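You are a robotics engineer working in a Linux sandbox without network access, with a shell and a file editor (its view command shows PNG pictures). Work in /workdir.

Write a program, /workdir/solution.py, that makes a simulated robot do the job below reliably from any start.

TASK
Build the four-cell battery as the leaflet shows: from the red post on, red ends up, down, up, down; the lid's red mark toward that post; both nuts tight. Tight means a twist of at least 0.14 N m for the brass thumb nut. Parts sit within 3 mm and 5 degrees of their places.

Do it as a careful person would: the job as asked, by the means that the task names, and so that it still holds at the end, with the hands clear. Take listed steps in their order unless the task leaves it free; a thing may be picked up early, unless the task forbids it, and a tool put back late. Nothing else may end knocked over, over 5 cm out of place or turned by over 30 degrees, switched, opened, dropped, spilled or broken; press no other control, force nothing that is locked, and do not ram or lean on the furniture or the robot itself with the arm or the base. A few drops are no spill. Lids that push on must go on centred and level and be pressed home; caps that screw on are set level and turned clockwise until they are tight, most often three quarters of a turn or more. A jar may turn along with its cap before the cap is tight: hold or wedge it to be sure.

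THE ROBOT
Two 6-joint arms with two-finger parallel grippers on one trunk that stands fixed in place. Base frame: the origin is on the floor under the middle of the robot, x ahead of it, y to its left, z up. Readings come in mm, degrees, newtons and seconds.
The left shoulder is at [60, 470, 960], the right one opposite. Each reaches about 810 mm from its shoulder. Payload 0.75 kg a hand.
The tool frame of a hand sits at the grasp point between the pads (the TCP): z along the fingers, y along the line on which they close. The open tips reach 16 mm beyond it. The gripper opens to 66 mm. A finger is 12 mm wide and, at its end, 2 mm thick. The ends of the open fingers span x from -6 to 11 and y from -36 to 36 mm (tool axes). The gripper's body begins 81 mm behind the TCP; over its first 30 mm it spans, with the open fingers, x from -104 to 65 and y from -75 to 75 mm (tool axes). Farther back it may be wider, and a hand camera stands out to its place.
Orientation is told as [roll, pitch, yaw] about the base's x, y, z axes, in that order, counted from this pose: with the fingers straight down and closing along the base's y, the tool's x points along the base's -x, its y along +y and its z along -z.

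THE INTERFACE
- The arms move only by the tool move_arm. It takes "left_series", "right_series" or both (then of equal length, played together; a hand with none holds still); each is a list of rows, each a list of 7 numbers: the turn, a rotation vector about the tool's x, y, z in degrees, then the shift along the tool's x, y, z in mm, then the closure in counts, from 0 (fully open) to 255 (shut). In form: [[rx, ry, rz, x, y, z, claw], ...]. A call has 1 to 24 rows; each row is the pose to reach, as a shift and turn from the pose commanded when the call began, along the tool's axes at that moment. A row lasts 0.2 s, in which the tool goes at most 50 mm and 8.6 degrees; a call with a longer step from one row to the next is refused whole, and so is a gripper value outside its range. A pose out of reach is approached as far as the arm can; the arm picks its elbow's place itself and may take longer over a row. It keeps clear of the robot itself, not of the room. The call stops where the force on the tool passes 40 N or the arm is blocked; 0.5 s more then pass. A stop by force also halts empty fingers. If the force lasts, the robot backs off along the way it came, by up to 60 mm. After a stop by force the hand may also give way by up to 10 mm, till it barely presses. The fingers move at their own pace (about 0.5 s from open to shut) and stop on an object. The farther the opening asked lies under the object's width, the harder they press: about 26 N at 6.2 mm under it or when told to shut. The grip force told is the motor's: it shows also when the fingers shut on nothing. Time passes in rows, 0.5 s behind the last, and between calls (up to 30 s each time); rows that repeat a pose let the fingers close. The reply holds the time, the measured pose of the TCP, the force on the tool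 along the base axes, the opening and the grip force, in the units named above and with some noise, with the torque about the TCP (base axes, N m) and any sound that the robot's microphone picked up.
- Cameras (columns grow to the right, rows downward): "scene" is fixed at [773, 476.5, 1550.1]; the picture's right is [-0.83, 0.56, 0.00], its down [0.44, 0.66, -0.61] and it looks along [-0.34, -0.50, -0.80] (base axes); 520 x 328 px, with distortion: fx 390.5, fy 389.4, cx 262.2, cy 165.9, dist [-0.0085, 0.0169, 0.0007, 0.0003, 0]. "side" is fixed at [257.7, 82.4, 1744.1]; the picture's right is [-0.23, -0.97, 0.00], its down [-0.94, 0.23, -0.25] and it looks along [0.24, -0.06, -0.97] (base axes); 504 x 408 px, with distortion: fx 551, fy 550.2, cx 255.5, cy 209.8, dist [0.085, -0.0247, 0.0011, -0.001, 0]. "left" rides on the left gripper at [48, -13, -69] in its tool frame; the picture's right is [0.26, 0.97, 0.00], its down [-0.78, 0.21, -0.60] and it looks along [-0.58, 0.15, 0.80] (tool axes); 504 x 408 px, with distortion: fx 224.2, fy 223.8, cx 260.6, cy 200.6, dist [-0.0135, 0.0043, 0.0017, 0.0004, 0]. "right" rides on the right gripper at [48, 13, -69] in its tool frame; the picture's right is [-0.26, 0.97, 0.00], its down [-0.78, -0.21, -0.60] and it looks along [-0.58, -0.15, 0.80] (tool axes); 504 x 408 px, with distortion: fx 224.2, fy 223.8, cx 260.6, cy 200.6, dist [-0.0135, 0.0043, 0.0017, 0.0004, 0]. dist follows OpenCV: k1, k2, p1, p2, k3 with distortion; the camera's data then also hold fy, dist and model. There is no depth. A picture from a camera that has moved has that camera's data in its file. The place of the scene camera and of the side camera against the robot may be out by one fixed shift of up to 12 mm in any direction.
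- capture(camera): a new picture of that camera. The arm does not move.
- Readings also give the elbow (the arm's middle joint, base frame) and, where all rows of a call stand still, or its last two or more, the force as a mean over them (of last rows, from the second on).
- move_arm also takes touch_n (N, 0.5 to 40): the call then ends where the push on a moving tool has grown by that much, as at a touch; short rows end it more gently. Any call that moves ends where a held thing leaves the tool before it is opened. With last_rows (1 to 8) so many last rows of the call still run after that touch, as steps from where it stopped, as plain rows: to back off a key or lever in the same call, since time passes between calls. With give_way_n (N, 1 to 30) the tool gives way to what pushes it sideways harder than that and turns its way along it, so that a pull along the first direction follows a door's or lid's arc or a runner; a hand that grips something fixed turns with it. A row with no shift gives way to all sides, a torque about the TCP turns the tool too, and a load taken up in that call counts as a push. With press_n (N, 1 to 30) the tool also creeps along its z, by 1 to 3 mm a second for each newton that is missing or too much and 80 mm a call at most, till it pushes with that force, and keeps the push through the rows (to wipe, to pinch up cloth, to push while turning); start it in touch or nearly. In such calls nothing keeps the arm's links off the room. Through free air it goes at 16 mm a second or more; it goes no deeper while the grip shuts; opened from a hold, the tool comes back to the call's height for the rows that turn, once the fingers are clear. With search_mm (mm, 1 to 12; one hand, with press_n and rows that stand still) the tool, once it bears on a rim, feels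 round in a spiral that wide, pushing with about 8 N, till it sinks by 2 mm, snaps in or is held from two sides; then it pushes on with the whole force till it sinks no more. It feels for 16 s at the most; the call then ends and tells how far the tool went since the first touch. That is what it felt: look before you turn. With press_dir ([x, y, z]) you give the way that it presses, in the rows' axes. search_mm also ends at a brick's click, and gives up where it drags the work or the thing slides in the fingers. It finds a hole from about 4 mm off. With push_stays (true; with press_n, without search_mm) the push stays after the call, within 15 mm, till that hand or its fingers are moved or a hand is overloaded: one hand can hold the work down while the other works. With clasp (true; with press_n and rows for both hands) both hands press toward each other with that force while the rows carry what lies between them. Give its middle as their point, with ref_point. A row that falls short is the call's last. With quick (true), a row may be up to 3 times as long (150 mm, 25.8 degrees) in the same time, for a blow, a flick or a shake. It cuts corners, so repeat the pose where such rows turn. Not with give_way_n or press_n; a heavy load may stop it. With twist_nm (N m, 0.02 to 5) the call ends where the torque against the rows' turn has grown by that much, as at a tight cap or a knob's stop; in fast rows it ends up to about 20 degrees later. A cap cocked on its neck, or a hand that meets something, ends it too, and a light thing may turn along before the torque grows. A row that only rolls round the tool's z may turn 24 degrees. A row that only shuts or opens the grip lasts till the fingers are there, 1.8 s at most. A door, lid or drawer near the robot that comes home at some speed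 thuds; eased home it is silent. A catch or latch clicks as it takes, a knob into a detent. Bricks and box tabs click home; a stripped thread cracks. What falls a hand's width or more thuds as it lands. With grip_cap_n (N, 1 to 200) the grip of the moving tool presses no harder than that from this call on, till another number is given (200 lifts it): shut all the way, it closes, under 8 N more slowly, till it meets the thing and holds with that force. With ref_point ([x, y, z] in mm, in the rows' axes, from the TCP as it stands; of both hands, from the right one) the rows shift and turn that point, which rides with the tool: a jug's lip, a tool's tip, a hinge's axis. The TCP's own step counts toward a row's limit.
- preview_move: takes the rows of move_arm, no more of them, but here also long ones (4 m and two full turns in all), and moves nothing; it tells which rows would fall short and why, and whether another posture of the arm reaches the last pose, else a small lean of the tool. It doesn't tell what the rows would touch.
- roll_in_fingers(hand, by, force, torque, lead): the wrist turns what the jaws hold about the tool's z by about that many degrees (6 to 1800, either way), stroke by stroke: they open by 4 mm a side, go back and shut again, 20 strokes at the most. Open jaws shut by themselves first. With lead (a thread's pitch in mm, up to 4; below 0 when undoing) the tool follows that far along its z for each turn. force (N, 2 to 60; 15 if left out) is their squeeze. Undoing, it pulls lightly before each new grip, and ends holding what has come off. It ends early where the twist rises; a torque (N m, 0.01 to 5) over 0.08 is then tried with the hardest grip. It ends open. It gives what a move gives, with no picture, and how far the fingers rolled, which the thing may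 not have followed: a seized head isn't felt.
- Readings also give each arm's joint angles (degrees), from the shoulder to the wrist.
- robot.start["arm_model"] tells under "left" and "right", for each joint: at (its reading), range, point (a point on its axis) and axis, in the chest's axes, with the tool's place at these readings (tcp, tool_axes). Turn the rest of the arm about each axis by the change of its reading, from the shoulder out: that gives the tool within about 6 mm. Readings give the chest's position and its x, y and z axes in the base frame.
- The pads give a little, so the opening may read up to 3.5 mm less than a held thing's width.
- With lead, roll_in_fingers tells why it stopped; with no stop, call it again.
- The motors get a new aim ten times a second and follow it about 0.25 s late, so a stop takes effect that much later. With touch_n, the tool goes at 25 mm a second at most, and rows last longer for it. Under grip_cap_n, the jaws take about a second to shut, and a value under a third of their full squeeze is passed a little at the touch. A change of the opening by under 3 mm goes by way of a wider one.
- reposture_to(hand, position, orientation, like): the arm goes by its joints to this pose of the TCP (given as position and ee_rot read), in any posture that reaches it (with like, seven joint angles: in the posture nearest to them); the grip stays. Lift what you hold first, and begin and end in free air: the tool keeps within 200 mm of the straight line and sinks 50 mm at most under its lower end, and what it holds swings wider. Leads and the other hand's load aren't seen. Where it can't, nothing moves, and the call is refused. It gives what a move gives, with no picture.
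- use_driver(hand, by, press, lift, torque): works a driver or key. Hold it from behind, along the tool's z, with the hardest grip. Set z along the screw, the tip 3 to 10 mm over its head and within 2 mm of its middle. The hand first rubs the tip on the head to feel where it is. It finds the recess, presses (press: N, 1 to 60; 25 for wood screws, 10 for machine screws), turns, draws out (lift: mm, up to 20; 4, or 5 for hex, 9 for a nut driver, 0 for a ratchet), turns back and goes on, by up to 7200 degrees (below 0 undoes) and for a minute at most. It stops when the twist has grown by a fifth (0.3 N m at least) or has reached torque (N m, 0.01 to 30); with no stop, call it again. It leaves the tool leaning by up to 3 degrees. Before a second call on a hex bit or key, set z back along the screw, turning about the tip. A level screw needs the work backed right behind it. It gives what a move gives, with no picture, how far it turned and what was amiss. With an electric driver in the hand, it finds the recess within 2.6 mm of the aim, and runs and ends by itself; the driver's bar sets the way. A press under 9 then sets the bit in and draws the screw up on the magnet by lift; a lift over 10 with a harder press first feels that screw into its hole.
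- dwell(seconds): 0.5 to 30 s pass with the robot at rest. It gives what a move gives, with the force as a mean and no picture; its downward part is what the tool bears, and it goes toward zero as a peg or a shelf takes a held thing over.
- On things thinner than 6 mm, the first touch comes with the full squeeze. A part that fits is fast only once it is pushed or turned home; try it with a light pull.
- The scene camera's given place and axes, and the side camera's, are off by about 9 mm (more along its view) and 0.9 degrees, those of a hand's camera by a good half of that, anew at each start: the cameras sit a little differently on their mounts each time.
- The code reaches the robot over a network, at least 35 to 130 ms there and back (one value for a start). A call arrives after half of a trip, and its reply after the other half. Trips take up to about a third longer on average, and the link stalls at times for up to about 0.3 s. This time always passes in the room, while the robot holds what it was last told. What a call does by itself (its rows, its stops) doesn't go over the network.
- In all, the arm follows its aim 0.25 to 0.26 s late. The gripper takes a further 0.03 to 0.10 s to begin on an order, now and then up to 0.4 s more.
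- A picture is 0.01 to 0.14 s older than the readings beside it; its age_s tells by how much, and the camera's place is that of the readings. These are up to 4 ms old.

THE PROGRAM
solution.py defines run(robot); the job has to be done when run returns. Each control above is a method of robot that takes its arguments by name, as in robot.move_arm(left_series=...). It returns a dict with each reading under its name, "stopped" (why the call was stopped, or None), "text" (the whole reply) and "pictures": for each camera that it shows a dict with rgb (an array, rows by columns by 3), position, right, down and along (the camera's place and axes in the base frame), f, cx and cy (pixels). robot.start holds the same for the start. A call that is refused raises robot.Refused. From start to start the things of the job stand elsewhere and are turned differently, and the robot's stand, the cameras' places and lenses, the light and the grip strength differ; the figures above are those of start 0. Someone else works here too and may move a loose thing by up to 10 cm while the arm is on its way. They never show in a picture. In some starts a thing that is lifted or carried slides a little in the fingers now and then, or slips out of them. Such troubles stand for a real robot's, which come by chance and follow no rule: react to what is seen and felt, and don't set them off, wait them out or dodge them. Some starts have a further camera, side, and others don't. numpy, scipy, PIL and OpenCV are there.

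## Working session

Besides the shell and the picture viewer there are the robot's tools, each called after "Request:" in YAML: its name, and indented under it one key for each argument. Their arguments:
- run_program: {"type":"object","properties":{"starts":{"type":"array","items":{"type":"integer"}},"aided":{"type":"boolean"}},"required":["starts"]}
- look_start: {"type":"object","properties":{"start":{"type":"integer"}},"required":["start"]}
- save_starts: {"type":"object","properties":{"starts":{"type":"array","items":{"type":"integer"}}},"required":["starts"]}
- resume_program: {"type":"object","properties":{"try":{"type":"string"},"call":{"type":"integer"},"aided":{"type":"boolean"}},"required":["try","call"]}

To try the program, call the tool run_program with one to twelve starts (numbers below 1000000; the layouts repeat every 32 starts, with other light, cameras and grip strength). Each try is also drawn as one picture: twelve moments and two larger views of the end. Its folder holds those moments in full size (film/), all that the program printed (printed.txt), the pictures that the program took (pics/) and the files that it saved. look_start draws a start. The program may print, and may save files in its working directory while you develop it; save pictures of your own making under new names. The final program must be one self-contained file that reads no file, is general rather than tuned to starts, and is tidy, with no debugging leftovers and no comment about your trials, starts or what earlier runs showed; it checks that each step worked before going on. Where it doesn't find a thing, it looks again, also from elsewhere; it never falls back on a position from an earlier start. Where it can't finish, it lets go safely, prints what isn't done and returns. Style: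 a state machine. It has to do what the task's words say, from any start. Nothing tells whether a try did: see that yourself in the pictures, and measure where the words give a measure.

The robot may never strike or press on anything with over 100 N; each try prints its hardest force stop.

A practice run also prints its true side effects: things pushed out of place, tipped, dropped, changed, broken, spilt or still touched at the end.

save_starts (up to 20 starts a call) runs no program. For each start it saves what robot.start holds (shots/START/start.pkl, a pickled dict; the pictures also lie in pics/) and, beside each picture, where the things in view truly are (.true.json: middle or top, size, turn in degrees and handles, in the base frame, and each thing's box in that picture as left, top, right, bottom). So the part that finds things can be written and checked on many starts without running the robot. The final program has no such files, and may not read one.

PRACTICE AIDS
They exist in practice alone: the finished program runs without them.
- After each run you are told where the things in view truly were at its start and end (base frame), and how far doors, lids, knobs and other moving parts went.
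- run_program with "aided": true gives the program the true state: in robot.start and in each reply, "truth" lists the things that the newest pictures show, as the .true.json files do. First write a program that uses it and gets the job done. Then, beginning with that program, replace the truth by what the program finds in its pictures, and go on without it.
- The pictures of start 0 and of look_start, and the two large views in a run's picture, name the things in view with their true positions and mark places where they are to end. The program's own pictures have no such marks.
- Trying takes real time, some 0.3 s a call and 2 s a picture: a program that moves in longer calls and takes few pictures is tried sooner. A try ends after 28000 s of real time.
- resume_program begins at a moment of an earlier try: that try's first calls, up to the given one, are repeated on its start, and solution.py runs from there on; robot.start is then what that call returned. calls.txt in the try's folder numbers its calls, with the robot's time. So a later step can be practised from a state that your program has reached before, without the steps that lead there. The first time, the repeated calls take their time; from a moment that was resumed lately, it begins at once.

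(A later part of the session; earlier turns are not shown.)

```bash
cd /workdir; wc -l src/*.py dev/*.py; ls runs | tail -20
```

```text
    93 src/a_geom.py
   160 src/b_solids.py
   226 src/c_view.py
   106 src/d_parts.py
   236 src/e_arm.py
   230 src/f_plan.py
   141 src/g_work.py
   114 src/i_hands.py
    31 dev/base0.py
     5 dev/build.py
    19 dev/cam.py
     7 dev/dump.py
    32 dev/fr.py
     9 dev/fr2.py
    70 dev/kin.py
    23 dev/layouts.py
    28 dev/lib.py
    11 dev/list.py
    14 dev/list2.py
    15 dev/mont.py
    18 dev/p1.py
    32 dev/recorder.py
    18 dev/replay.py
    17 dev/see.py
     9 dev/t1.py
    19 dev/t10.py
    14 dev/t11.py
    14 dev/t12.py
    10 dev/t13.py
    12 dev/t14.py
    14 dev/t15.py
    25 dev/t16.py
     7 dev/t17.py
     6 dev/t18.py
    12 dev/t19.py
    20 dev/t2.py
    10 dev/t20.py
    13 dev/t21.py
    16 dev/t22.py
    17 dev/t3.py
    12 dev/t4.py
    56 dev/t5.py
    68 dev/t6.py
    16 dev/t7.py
    17 dev/t8.py
    32 dev/t9.py
    61 dev/x0.py
    22 dev/x1.py
    30 dev/x2.py
    23 dev/x2b.py
    37 dev/x3.py
    60 dev/y0.py
     6 dev/y1.py
    17 dev/y2.py
  2330 total
005_start7
006_start1
006_start24
007_start7
008_start1
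009_start1
010_start1
010_start7
011_start19
012_start1
013_start1
014_start1
015_start1
016_start1
017_start1
018_start6
018_start9
019_start1
019_start6
019_start9
```

```bash
cd /workdir; cat src/a_geom.py src/b_solids.py
```

```text
import copy
import functools
import itertools

import cv2
import numpy as np
from scipy.spatial.transform import Rotation

# ----------------------------------------------------------------------------
# Poses are 4 x 4 matrices; lengths are in mm and angles in degrees.
# ----------------------------------------------------------------------------
X, Y, Z = np.eye(3)
DOWN = np.diag([-1.0, 1.0, -1.0])
norm = np.linalg.norm
inv = np.linalg.inv


def unit(v):
    v = np.asarray(v, float)
    return v / np.maximum(norm(v, axis=-1, keepdims=True), 1e-12)


def rot(vector):
    return cv2.Rodrigues(np.radians(np.asarray(vector, float)))[0]


def about(axis, degrees):
    """Turns about the x, y or z axis (0, 1 or 2), one for each angle."""
    a = np.radians(degrees)
    i, j = (axis + 1) % 3, (axis + 2) % 3
    R = np.zeros(np.shape(a) + (3, 3))
    R[..., axis, axis], R[..., i, i], R[..., j, j] = 1, np.cos(a), np.cos(a)
    R[..., j, i], R[..., i, j] = np.sin(a), -np.sin(a)
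    return R


def rotvec(R):
    return np.degrees(Rotation.from_matrix(R).as_rotvec())


def pose(t=(0, 0, 0), R=np.eye(3)):
    T = np.zeros(np.shape(R)[:-2] + (4, 4))
    T[..., :3, :3], T[..., :3, 3], T[..., 3, 3] = R, t, 1
    return T


def apply(T, points):
    return np.asarray(points, float) @ T[:3, :3].T + T[:3, 3]


def motion(step, pivot):
    """The rigid motion that turns by step[3:] about the pivot and shifts by step[:3]."""
    R = rot(step[3:])
    return pose(pivot - R @ pivot + step[:3], R)


def turn(vector, pivot):
    return motion(np.r_[0.0, 0.0, 0.0, vector], np.asarray(pivot, float))


def difference(A, B):
    """The shift and turn, along the base axes, that lead from pose A to pose B."""
    return np.r_[B[:3, 3] - A[:3, 3], rotvec(B[:3, :3] @ A[:3, :3].T)]


def blend(A, B, share):
    return motion(difference(A, B) * share, A[:3, 3]) @ A


def angle(a, b):
    return float(np.degrees(np.arccos(np.clip(unit(a) @ unit(b), -1, 1))))


def swing(a, b):
    """The shortest turn that takes direction a to direction b."""
    axis = np.cross(a, b)
    if norm(axis) < 1e-9:
        axis = np.cross(a, [0.3, 0.8, 0.5])
    return rot(unit(axis) * angle(a, b))


def heading(v):
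    return float(np.degrees(np.arctan2(v[1], v[0])))


def wrap(degrees):
    return (degrees + 180.0) % 360.0 - 180.0


def spread(*sigmas):
    return np.diag(np.square(np.array(sigmas, float)))


# ----------------------------------------------------------------------------
# Solids: they are traced to predict a picture, and measured to keep clear of.
# ----------------------------------------------------------------------------
PAINT = dict(cream=(205, 195, 165), table=(186, 182, 174), blue=(42, 66, 140), black=(30, 30, 33),
             red=(190, 36, 42), teal=(70, 178, 158), white=(244, 242, 238), grey=(72, 72, 78),
             brass=(178, 134, 46), steel=(125, 120, 112), orange=(210, 130, 52), finger=(36, 34, 32),
             paper=(200, 200, 205), floor=(115, 85, 65))


def ring(x, y, z, radius):
    a = np.linspace(0, 2 * np.pi, int(np.clip(radius * 4, 12, 40)), endpoint=False)
    radial = np.c_[np.cos(a), np.sin(a), 0 * a]
    return [x, y, z] + radius * radial, np.cross(Z, radial)


def line(a, b):
    length = norm(b - a)
    count = int(np.clip(length / 1.5, 2, 110))
    share = (np.arange(count)[:, None] + 0.5) / count
    return a + share * (b - a), np.tile((b - a) / length, (count, 1))


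def cross_circle(origin, rays, x, y, radius):
    """Where rays enter and leave an endless upright cylinder."""
    offset = origin[:2] - (x, y)
    a = np.maximum((rays[:, :2] ** 2).sum(1), 1e-12)
    b = rays[:, :2] @ offset
    square = b * b - a * (offset @ offset - radius ** 2)
    root = np.sqrt(np.maximum(square, 0))
    return np.where(square > 0, (-b - root) / a, np.inf), np.where(square > 0, (-b + root) / a, -np.inf)


class Solid:
    """A convex solid between two quadrangles, or an upright cylinder, with upright bores."""

    def __init__(self, paint, lower, upper, radius=None, bores=(), edges=True):
        lower, upper = np.array(lower, float), np.array(upper, float)
        self.colour = np.array(PAINT[paint], float)
        self.radius, self.bores, self.edges = radius, bores, edges
        self.corners = np.vstack([lower, upper])
        self.middle = self.corners.mean(0)
        self.reach = norm(self.corners - self.middle, axis=1).max()
        self.bottom, self.top = lower[:, 2].min(), upper[:, 2].max()
        faces = [lower, upper]
        if radius:
            curves = [ring(*self.middle[:2], z, radius) for z in (self.bottom, self.top)]
        else:
            faces += [np.array([lower[i - 1], lower[i], upper[i], upper[i - 1]]) for i in range(4)]
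            curves = [line(a[i - 1], a[i]) for a in (lower, upper) for i in range(4)]
            curves += [line(lower[i], upper[i]) for i in range(4)]
        curves += [ring(x, y, self.top, r) for x, y, r, _ in bores]
        self.curves = [np.vstack(part) for part in zip(*curves)]
        normals = unit([np.cross(f[2] - f[0], f[3] - f[1]) for f in faces])
        centres = np.array([f.mean(0) for f in faces])
        self.normals = normals * np.sign(((centres - self.middle) * normals).sum(1))[:, None]
        self.offsets = (self.normals * centres).sum(1)

    def outline(self, eye):
        """Points and tangents of the edges, with a cylinder's flanks as seen from the eye."""
        curves = [self.curves]
        offset = eye[:2] - self.middle[:2]
        if self.radius and norm(offset) > self.radius:
            for side in (-1, 1):
                a = np.arctan2(offset[1], offset[0]) + side * np.arccos(self.radius / norm(offset))
                x, y = self.middle[:2] + self.radius * np.array([np.cos(a), np.sin(a)])
                curves.append(line(np.array([x, y, self.bottom]), np.array([x, y, self.top])))
        return [np.vstack(part) for part in zip(*curves)]

    def trace(self, origin, rays):
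        """Distance along each ray, the normal that it meets, and whether it ends in a bore."""
        slope = rays @ self.normals.T
        slope[np.abs(slope) < 1e-12] = 1e-12
        cross = (self.offsets - self.normals @ origin) / slope
        entries = np.where(slope < 0, cross, -np.inf)
        near, far = entries.max(1), np.where(slope > 0, cross, np.inf).min(1)
        normal = self.normals[entries.argmax(1)]
        if self.radius:
            enter, leave = cross_circle(origin, rays, *self.middle[:2], self.radius)
            flank = (enter > near) & np.isfinite(enter)
            normal[flank] = unit((origin + rays[flank] * enter[flank, None] - self.middle) * (1, 1, 0))
            near, far = np.maximum(near, enter), np.minimum(far, leave)
        sunk = np.zeros(len(rays), bool)
        for x, y, radius, floor in self.bores:
            enter, leave = cross_circle(origin, rays, x, y, radius)
            inside = (enter <= near) & (near < leave) & (origin[2] + near * rays[:, 2] > floor)
            ground = np.where(rays[:, 2] < 0, (floor - origin[2]) / np.minimum(rays[:, 2], -1e-12), np.inf)
            near = np.where(inside, np.minimum(leave, ground), near)
            sunk |= inside
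        return np.where((near < far) & (near > 0), near, np.inf), normal, sunk

    def hull(self):
        """Fourteen planes that bound the solid, and points along its edges."""
        planes, points = np.c_[self.normals, -self.offsets], [self.curves[0][::2 if self.reach < 40 else 7]]
        if self.radius:
            rim = ring(0, 0, 0, 1.0)[0]
            planes = np.r_[planes, np.c_[rim, -rim @ self.middle - self.radius]]
            for foot in (self.middle + self.radius * rim) * (1, 1, 0):
                points.append(line(foot + self.bottom * Z, foot + self.top * Z)[0][::3])
        else:
            points.append(self.corners)
        return np.resize(planes, (14, 4)), np.vstack(points)


def quad(x0, x1, y0, y1, z):
    return [(x0, y0, z), (x1, y0, z), (x1, y1, z), (x0, y1, z)]


def box(paint, x, y, z, **options):
    return Solid(paint, quad(*x, *y, z[0]), quad(*x, *y, z[1]), **options)


def rod(paint, radius, z, x=0.0, y=0.0, **options):
    return box(paint, (x - radius, x + radius), (y - radius, y + radius), z, radius=radius, **options)


def mirrored(*makers):
    return [make(sign) for make in makers for sign in (1, -1)]


class Body:
    """Solids that move together."""

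    def __init__(self, solids):
        self.solids, self.T = solids, np.eye(4)
        planes, points = zip(*(solid.hull() for solid in solids))
        self.planes, points = np.array(planes), np.vstack(points)
        self.points = points[np.unique(np.floor(points / 2.5) @ (1, 1e3, 1e6), return_index=True)[1]]
        self.points = np.vstack([self.points] + [solid.corners for solid in solids if not solid.radius])

    @property
    def place(self):
        return self.T[:3, 3]

    @property
    def axis(self):
        return self.T[:3, 2]

    def at(self, T):
        body = copy.copy(self)
        body.T = T
        return body


class Cluster:
    """Bodies taken together, to measure how close they come to another cluster."""

    def __init__(self, bodies):
        self.planes = np.vstack([body.planes @ inv(body.T) for body in bodies])
        self.points = np.vstack([apply(body.T, body.points) for body in bodies])
        self.balls = np.array([np.r_[apply(b.T, s.middle), s.reach] for b in bodies for s in b.solids])

    def clearance(self, T, other, limit):
        """The gap, up to the limit, between this cluster moved by T and the other."""
        least = limit
        for a, b, move in ((self, other, T), (other, self, inv(T))):
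            planes = b.planes @ move
            rough = (planes[..., :3] @ a.balls[:, :3].T + planes[..., 3:]).max(1) - a.balls[:, 3]
            for faces in planes[rough.min(1) < least]:
                least = min(least, (faces[:, :3] @ a.points.T + faces[:, 3:]).max(0).min())
        return least
```

```bash
cd /workdir; cat src/c_view.py src/d_parts.py
```

```text
# ----------------------------------------------------------------------------
# Seeing: the edges that a set of bodies would show are matched to a picture.
# ----------------------------------------------------------------------------
def tint(rgb):
    """Colour on a scale where light matters little: logarithmic, with hue stressed."""
    level = np.log(np.asarray(rgb, np.float32) + 14)
    grey = level.mean(-1, keepdims=True)
    return 0.6 * grey + 1.6 * (level - grey)


def sample(image, uv):
    flat = uv.reshape(-1, 2).astype(np.float32)
    padded = np.zeros((-(-len(flat) // 1024) * 1024, 2), np.float32)
    padded[:len(flat)] = flat
    values = cv2.remap(image, padded.reshape(-1, 1024, 2), None, cv2.INTER_LINEAR,
                       borderMode=cv2.BORDER_REPLICATE)
    return values.reshape(len(padded), -1)[:len(flat)].reshape(*uv.shape[:-1], -1)


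def agreement(seen, expected):
    """How well a colour step that is seen agrees with the expected one, from 0 to 1."""
    size = np.sqrt((expected ** 2).sum(-1))
    along = np.maximum((seen * expected).sum(-1), 0) / size
    aligned = along ** 2 / ((seen ** 2).sum(-1) + 1e-4)
    return aligned * along ** 2 / (along ** 2 + (0.05 + 0.22 * size) ** 2)


class Edges:
    """Samples of visible edges: place, pixel, normal in the picture, expected colour step."""

    def __init__(self, points, uv, normal, step):
        self.points, self.uv, self.normal, self.step = points, uv, normal, step

    def __len__(self):
        return len(self.points)

    def __getitem__(self, keep):
        return Edges(self.points[keep], self.uv[keep], self.normal[keep], self.step[keep])


class Fit:
    """A rigid correction, how certain it is, and the share of edges that bear it out."""

    def __init__(self, move, covariance, share, count):
        self.move, self.covariance, self.share, self.count = move, covariance, share, count


class View:
    """A picture with its camera."""

    def __init__(self, picture):
        self.rgb = np.asarray(picture["rgb"], np.float32)
        self.size = np.array(self.rgb.shape[1::-1])
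        self.focal = np.array([picture["f"], picture.get("fy", picture["f"])], float)
        self.centre = np.array([picture["cx"], picture["cy"]], float)
        self.dist = np.array(picture.get("dist", np.zeros(5)), float)
        axes = np.array([picture["right"], picture["down"], picture["along"]], float).T
        self.told = pose(picture["position"], Rotation.from_matrix(axes).as_matrix())
        self.T, self.covariance = self.told.copy(), spread(6, 6, 6, 0.6, 0.6, 0.6)
        self.tints = tint(cv2.GaussianBlur(self.rgb, (0, 0), 0.6))
        self.slopes = {}

    @property
    def eye(self):
        return self.T[:3, 3]

    def bend(self, xy):
        k1, k2, p1, p2, k3 = self.dist
        x, y = xy[..., 0], xy[..., 1]
        r = np.minimum(x * x + y * y, 4.0)
        gain = 1 + r * (k1 + r * (k2 + r * k3))
        return np.stack([x * gain + 2 * p1 * x * y + p2 * (r + 2 * x * x),
                         y * gain + 2 * p2 * x * y + p1 * (r + 2 * y * y)], -1)

    def project(self, points):
        local = (np.asarray(points, float) - self.eye) @ self.T[:3, :3]
        xy = local[..., :2] / np.maximum(local[..., 2:], 1e-3)
        return np.where(local[..., 2:] > 10, self.bend(xy) * self.focal + self.centre, -1e4)

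    def rays(self, uv):
        bent = (np.asarray(uv, float) - self.centre) / self.focal
        xy = bent.copy()
        for _ in range(4):
            xy += bent - self.bend(xy)
        return unit(np.concatenate([xy, np.ones_like(xy[..., :1])], -1)) @ self.T[:3, :3].T

    def on_level(self, uv, height):
        rays = self.rays(uv)
        return self.eye + rays * (height - self.eye[2]) / np.minimum(rays[..., 2:], -1e-3)

    def within(self, uv, margin=3):
        return ((uv > margin) & (uv < self.size - 1 - margin)).all(-1)

    def trace(self, bodies, uv):
        """For each pixel: the distance, the colour and the index of the body that it shows."""
        rays = self.rays(uv)
        depth, owner = np.full(len(rays), np.inf), np.full(len(rays), -1)
        colour = np.tile(np.array(PAINT["floor"], float), (len(rays), 1))
        for index, body in enumerate(bodies):
            R = body.T[:3, :3]
            origin, local = (self.eye - body.place) @ R, rays @ R
            for solid in body.solids:
                offset = solid.middle - origin
                near = np.flatnonzero(offset @ offset - (local @ offset) ** 2 < solid.reach ** 2)
                if not len(near):
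                    continue
                distance, normal, sunk = solid.trace(origin, local[near])
                first = distance < depth[near]
                shade = np.where(sunk, 0.45, 0.68 + 0.32 * np.maximum(normal @ R[2], 0))
                depth[near[first]], owner[near[first]] = distance[first], index
                colour[near[first]] = solid.colour * shade[first, None]
        return depth, colour, owner

    def edges(self, targets, others, spacing=3.0):
        """The edges of the targets that should show, with the other bodies about."""
        points, tangents = [], []
        for body in targets:
            eye = apply(inv(body.T), self.eye)
            for solid in body.solids:
                if solid.edges:
                    p, t = solid.outline(eye)
                    points.append(apply(body.T, p))
                    tangents.append(t @ body.T[:3, :3].T)
        points, tangents = np.vstack(points), np.vstack(tangents)
        uv = self.project(points)
        along = unit(self.project(points + 0.1 * tangents) - uv)
        normal = np.c_[-along[:, 1], along[:, 0]]
        keep = self.within(uv)
        points, uv, normal = points[keep], uv[keep], normal[keep]
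        count = len(points)
        if not count:
            return Edges(points, uv, normal, points)
        probes = np.vstack([uv + normal * k for k in (-2.5, -0.4, 0.4, 2.5)])
        depth, colour, owner = (a.reshape(4, count, -1) for a in self.trace(targets + others, probes))
        distance = norm(points - self.eye, axis=1)[:, None]
        own = (np.abs(depth[1:3] - distance) < 1.5 + 0.012 * distance) & (owner[1:3] < len(targets))
        hidden = (depth < distance - 6) & (owner >= len(targets))
        colour = tint(colour)
        step = colour[2] - colour[1]
        steady = ((colour[3] - colour[0]) * step).sum(1) > 0.3 * (step ** 2).sum(1)
        keep = own.any(0)[:, 0] & ~hidden.any(0)[:, 0] & steady & (norm(step, axis=1) > 0.2)
        edges = Edges(points, uv, normal, step)[keep]
        cells = np.floor(edges.uv / spacing) @ (1, 4096)
        return edges[np.sort(np.unique(cells, return_index=True)[1])]

    def shifts(self, points, pivot):
        """How the points' pixels move with a small shift and turn about the pivot."""
        uv = self.project(points)
        steps = np.eye(6) * 0.05
        return np.stack([self.project(apply(motion(s, pivot), points)) - uv for s in steps], -1) / 0.05

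    def support(self, edges, uv, blur):
        """How well the picture shows these edges at each of several sets of pixels."""
        if blur not in self.slopes:
            smooth = cv2.GaussianBlur(self.tints, (0, 0), blur) * (0.31 * np.hypot(blur, 1.2))
            self.slopes[blur] = [cv2.Sobel(smooth, -1, 1 - k, k) for k in (0, 1)]
        normal = edges.normal.astype(np.float32)
        seen = sum(sample(self.slopes[blur][k], uv) * normal[:, k:k + 1] for k in (0, 1))
        return np.where(self.within(uv, 0), agreement(seen, edges.step.astype(np.float32)), 0.15).mean(-1)

    def search(self, edges, pivot, covariance):
        """The step within the covariance that best lays the edges on the picture."""
        random = np.random.default_rng(len(edges))
        edges = edges[random.permutation(len(edges))[:170]]
        shifts = self.shifts(edges.points, pivot)
        root = np.linalg.cholesky(covariance)
        shifts = (shifts @ root).reshape(-1, 6)
        width = np.sqrt((shifts ** 2).sum(1).mean())
        draws = random.normal(size=(int(np.clip(20 * width ** 2, 200, 2400)), 6)) * 1.15
        draws[0] = 0
        for blur, jitter in ((2.4, 2.6), (2.4, 1.8), (1.2, 1.3), (1.2, 0.8), (1.2, 0.0)):
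            uv = edges.uv + (draws @ shifts.T).reshape(len(draws), -1, 2)
            score = self.support(edges, uv, blur) - 0.004 * (draws ** 2).sum(1)
            best = draws[np.argsort(-score)[:24]]
            if not jitter:
                return root @ best[0]
            metric = shifts.T @ shifts / len(shifts) * 4 / jitter ** 2 + np.eye(6) * 3
            noise = random.normal(size=(12 * len(best), 6)) @ np.linalg.cholesky(inv(metric)).T
            draws = np.vstack([best, np.repeat(best, 12, axis=0) + noise])

    def match(self, edges, reach):
        """For each edge: how far along its normal the picture has it, and how plainly."""
        offsets = np.arange(-reach - 1.5, reach + 1.6, 0.5)
        along = np.c_[edges.normal[:, 1], -edges.normal[:, 0]]
        uv = edges.uv[:, None] + edges.normal[:, None] * offsets[:, None]
        profile = sum(sample(self.rgb, uv + k * along[:, None]) for k in (-1.2, 0, 1.2)) / 3
        after, before = (profile[:, 5:-1] + profile[:, 6:]) / 2, (profile[:, 1:-5] + profile[:, :-6]) / 2
        offsets = offsets[3:-3]
        quality = agreement(tint(after) - tint(before), edges.step[:, None])
        rows = np.arange(len(edges))
        rough = (quality * np.exp(-0.5 * (offsets / reach) ** 2)).argmax(1)
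        change = after - before
        sharp = (change * unit(change[rows, rough])[:, None]).sum(-1)
        peak = np.where(np.abs(offsets - offsets[rough, None]) <= 1.5, sharp, -1e9).argmax(1)
        inner = np.clip(peak, 1, len(offsets) - 2)
        a, b, c = (sharp[rows, inner + k] for k in (-1, 0, 1))
        found = (peak == inner) & (b >= a) & (b >= c)
        between = np.clip(0.5 * (a - c) / np.minimum(a - 2 * b + c, -1e-6), -0.5, 0.5)
        return offsets[inner] + 0.5 * between, quality[rows, inner] * found

    def fit(self, targets, others, pivot, covariance, search=True):
        """The motion of the targets, expected within the covariance, that the picture shows."""
        prior = inv(covariance)
        step, result = np.zeros(6), Fit(np.eye(4), covariance, 0.0, 0)
        for reach in ((0.0, 4.0, 3.0, 2.0) if search else (4.0, 3.0, 2.0)):
            move = motion(step, pivot)
            edges = self.edges([body.at(move @ body.T) for body in targets], others)
            if len(edges) < 8:
                break
            if not reach:
                step = self.search(edges, pivot, covariance)
                continue
            offset, quality = self.match(edges, reach)
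            slope = np.einsum("nk,nkj->nj", edges.normal, self.shifts(edges.points, pivot + step[:3]))
            trust = quality / (0.7 ** 2 * np.clip(len(edges) / 40, 2, 10))
            change = np.zeros(6)
            for scale in (0.5 * reach, 0.35 * reach, 0.25 * reach, 0.25 * reach):
                weight = trust / (1 + ((offset - slope @ change) / scale) ** 2) ** 1.5
                information = slope.T @ (slope * weight[:, None]) + prior
                change = np.linalg.solve(information, slope.T @ (weight * offset) - prior @ step)
            step = np.r_[step[:3] + change[:3], rotvec(rot(change[3:]) @ rot(step[3:]))]
            good = (np.abs(offset - slope @ change) < 1.0) & (quality > 0.2)
            result = Fit(motion(step, pivot), inv(information), good.mean(), int(good.sum()))
        return result


# ----------------------------------------------------------------------------
# The things of the job. The bench frame lies on the board under the middle of
# the holder, with y toward the red post.
# ----------------------------------------------------------------------------
POCKETS = (36.75, 12.25, -12.25, -36.75)
POSTS = (61.0, -61.0)
TABLE_TOP, HOLDER_TOP, PIN_TOP = -9.0, 16.8, 95.5
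CELL_SEAT, SPACER_SEAT, LID_SEAT, NUT_SEAT = 40.0, 63.0, 67.0, 91.0
CELL_HOLES = [(0, y, 11.0, -50) for y in POCKETS]
POST_HOLES = [(0, y, 2.65, -50) for y in POSTS]

TABLE = Body([box("table", (-130, 500), (-700, 700), (-45, TABLE_TOP), edges=False)])
BOARD = Body([box("cream", (-85, 65), (-290, 290), (TABLE_TOP, 0))]
             + mirrored(lambda s: box("blue", (s * 16.6, s * 22.4), (-78.4, 78.4), (0, 7.3)),
                        lambda s: box("blue", (-16.6, 16.6), (s * 72.6, s * 78.4), (0, 7.3))))
HOLDER = Body(
    [box("black", (-16, 16), (-72, 72), (0, HOLDER_TOP), bores=[(0, y, 11.0, 5) for y in POCKETS]),
     rod("red", 5.7, (HOLDER_TOP, 59), y=POSTS[0]), rod("black", 5.7, (HOLDER_TOP, 59), y=POSTS[1])]
    + mirrored(lambda s: rod("steel", 2.3, (59, 88.8), y=s * POSTS[0]),
               lambda s: rod("steel", 1.55, (88.8, PIN_TOP), y=s * POSTS[0])))
CHOCKS = Body([box("blue", (x - 13, x + 13), (y - 3, y + 3), (0, 4.5), edges=False)
               for x in (-45, 15) for y in (111, 159, 216, 264)])
LEAFLET = Body([Solid("paper", quad(72, 270, -186, 335, TABLE_TOP), quad(218, 230, -186, 335, 258), edges=False)])
TRANSMITTER = Body([box("black", (-70, 200), (325, 560), (TABLE_TOP, 80), edges=False)])
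SCENERY = [TABLE, BOARD, CHOCKS, LEAFLET, TRANSMITTER]

PINCH = np.array([3.6, 0.0, 11.0])
MOUNTS = dict(left=pose([48, -13, -69], rot([-31.16, -23.98, 72.44])),
              right=pose([48, 13, -69], rot([-25.66, -33.37, 100.8])))


@functools.lru_cache(maxsize=None)
def hand_body(side, opening):
    """The gripper with its cameras and wrist, in the tool frame."""
    def section(sign, x0, x1, y0, y1, z):
        return quad(x0, x1, sign * (opening / 2 + y0), sign * (opening / 2 + y1), z)

    tip, knuckle = (-1.3, 8.5, 0.1, 1.7, 16), (-20.5, 19.2, 5.3, 25.7, -38)
    heel, root = (-26, 36, 6, 32, -58), (-26, 30, 6, 32, -81)
    camera = MOUNTS[side][1, 3]
    return Body(mirrored(lambda s: Solid("finger", section(s, *knuckle), section(s, *tip)),
                         lambda s: Solid("finger", section(s, *heel), section(s, *knuckle), edges=False),
                         lambda s: Solid("finger", section(s, *root), section(s, *heel), edges=False))
                + [box("finger", *spans, edges=False) for spans in (
                    ((-30, 35), (-75, 75), (-111, -81)), ((-108, -30), (-25, 25), (-150, -98)),
                    ((38, 65), (camera - 13, camera + 13), (-92, -62)), ((-36, 36), (-45, 45), (-235, -111)))])


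@functools.lru_cache(maxsize=None)
def hand_cluster(side, opening):
    return Cluster([hand_body(side, opening)])


class Kind:
    """A sort of part: its body, the ways to hold it and the turns that leave it the same."""

    def __init__(self, name, solids, width, grips, turns):
        self.name, self.body, self.width, self.turns = name, Body(solids), width, pose(R=turns)
        self.round = len(turns) > 4
        self.cluster = Cluster([self.body])
        self.grips, self.flaws = [], []
        for (point, lean, depth, flaw), side in itertools.product(grips, (90, -90)):
            tool = about(0, -lean) @ about(2, side) @ DOWN
            self.grips.append(pose(point, tool) @ pose(-PINCH + depth * Z))
            self.flaws.append(flaw)
        self.grips, self.flaws = np.array(self.grips), np.array(self.flaws)


ALL_ROUND = about(2, np.arange(0, 360, 7.5))
BAR_LEANS, BAR_PLACES = range(-60, 61, 5), range(-50, 51, 10)
CELL = Kind("cell", [rod("teal", 10.2, (-35, 18)), rod("red", 10.2, (18, 35))], 21.0,
            [((0, 0, z), lean, depth, 0.6 - 0.15 * depth + 0.3 * (abs(z) > 24))
             for z in (-26, -20, -10, 0, 10, 20, 26) for lean in range(20, 161, 5) for depth in (0, 4)],
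            ALL_ROUND)
CELL.flaws += [1.5 * (abs(unit(apply(grip, (48, 0, -69)))[2]) > 0.93) for grip in CELL.grips]
SPACER = Kind("spacer", [box("white", (-16, 16), (-72, 72), (-4, 4), bores=CELL_HOLES + POST_HOLES)], 32.0,
              [((0, y, z), lean, 0, abs(y) / 25 + 0.15 * z)
               for y in BAR_PLACES for lean in BAR_LEANS for z in (2, 3, 4)],
              about(2, [0, 180]))
LID = Kind("lid", [box("grey", (-16, 16), (-72, 72), (6, 15), bores=POST_HOLES),
                   box("red", (-15.5, 15.5), (21.7, 47.2), (15, 15.2)),
                   box("black", (-7.7, 7.7), (-13, 13), (15, 19.7)),
                   box("orange", (-3.8, 3.8), (-8, 8), (19.7, 29.4))]
           + mirrored(lambda s: box("grey", (-16, 16), (s * 52.5, s * 72), (0, 6))), 32.0,
           [((0, y, 10.5), lean, 0, abs(y) / 25) for y in BAR_PLACES for lean in BAR_LEANS],
           about(2, [0]))
NUT = Kind("nut", [rod("brass", 10.8, (-5, 5), bores=[(0, 0, 2.5, -50)]), rod("brass", 5.0, (-9, -5))], 22.0,
           [((0, 0, z), lean, 0, 0.1 * abs(z)) for z in (-2.5, 0, 2.5) for lean in range(0, 181, 5)],
           ALL_ROUND)


class Seat:
    """Where a part belongs on the holder, and the heights above that at which it can catch on its way down."""

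    def __init__(self, name, kind, T, catches, rest=0.0):
        self.name, self.kind, self.T, self.catches, self.rest = name, kind, T, catches, rest


SEATS = ([Seat(f"cell {k + 1}", CELL, pose((0, y, CELL_SEAT), about(0, 180 * (k % 2))), (11.8,))
          for k, y in enumerate(POCKETS)]
         + [Seat("spacer", SPACER, pose((0, 0, SPACER_SEAT)), (36.5, 29.8, 16.0)),
            Seat("lid", LID, pose((0, 0, LID_SEAT)), (28.5, 21.8))]
         + [Seat(f"nut on the {colour} post", NUT, pose((0, y, NUT_SEAT)), (13.5,), 6.8)
            for colour, y in zip(("red", "black"), POSTS)])
```

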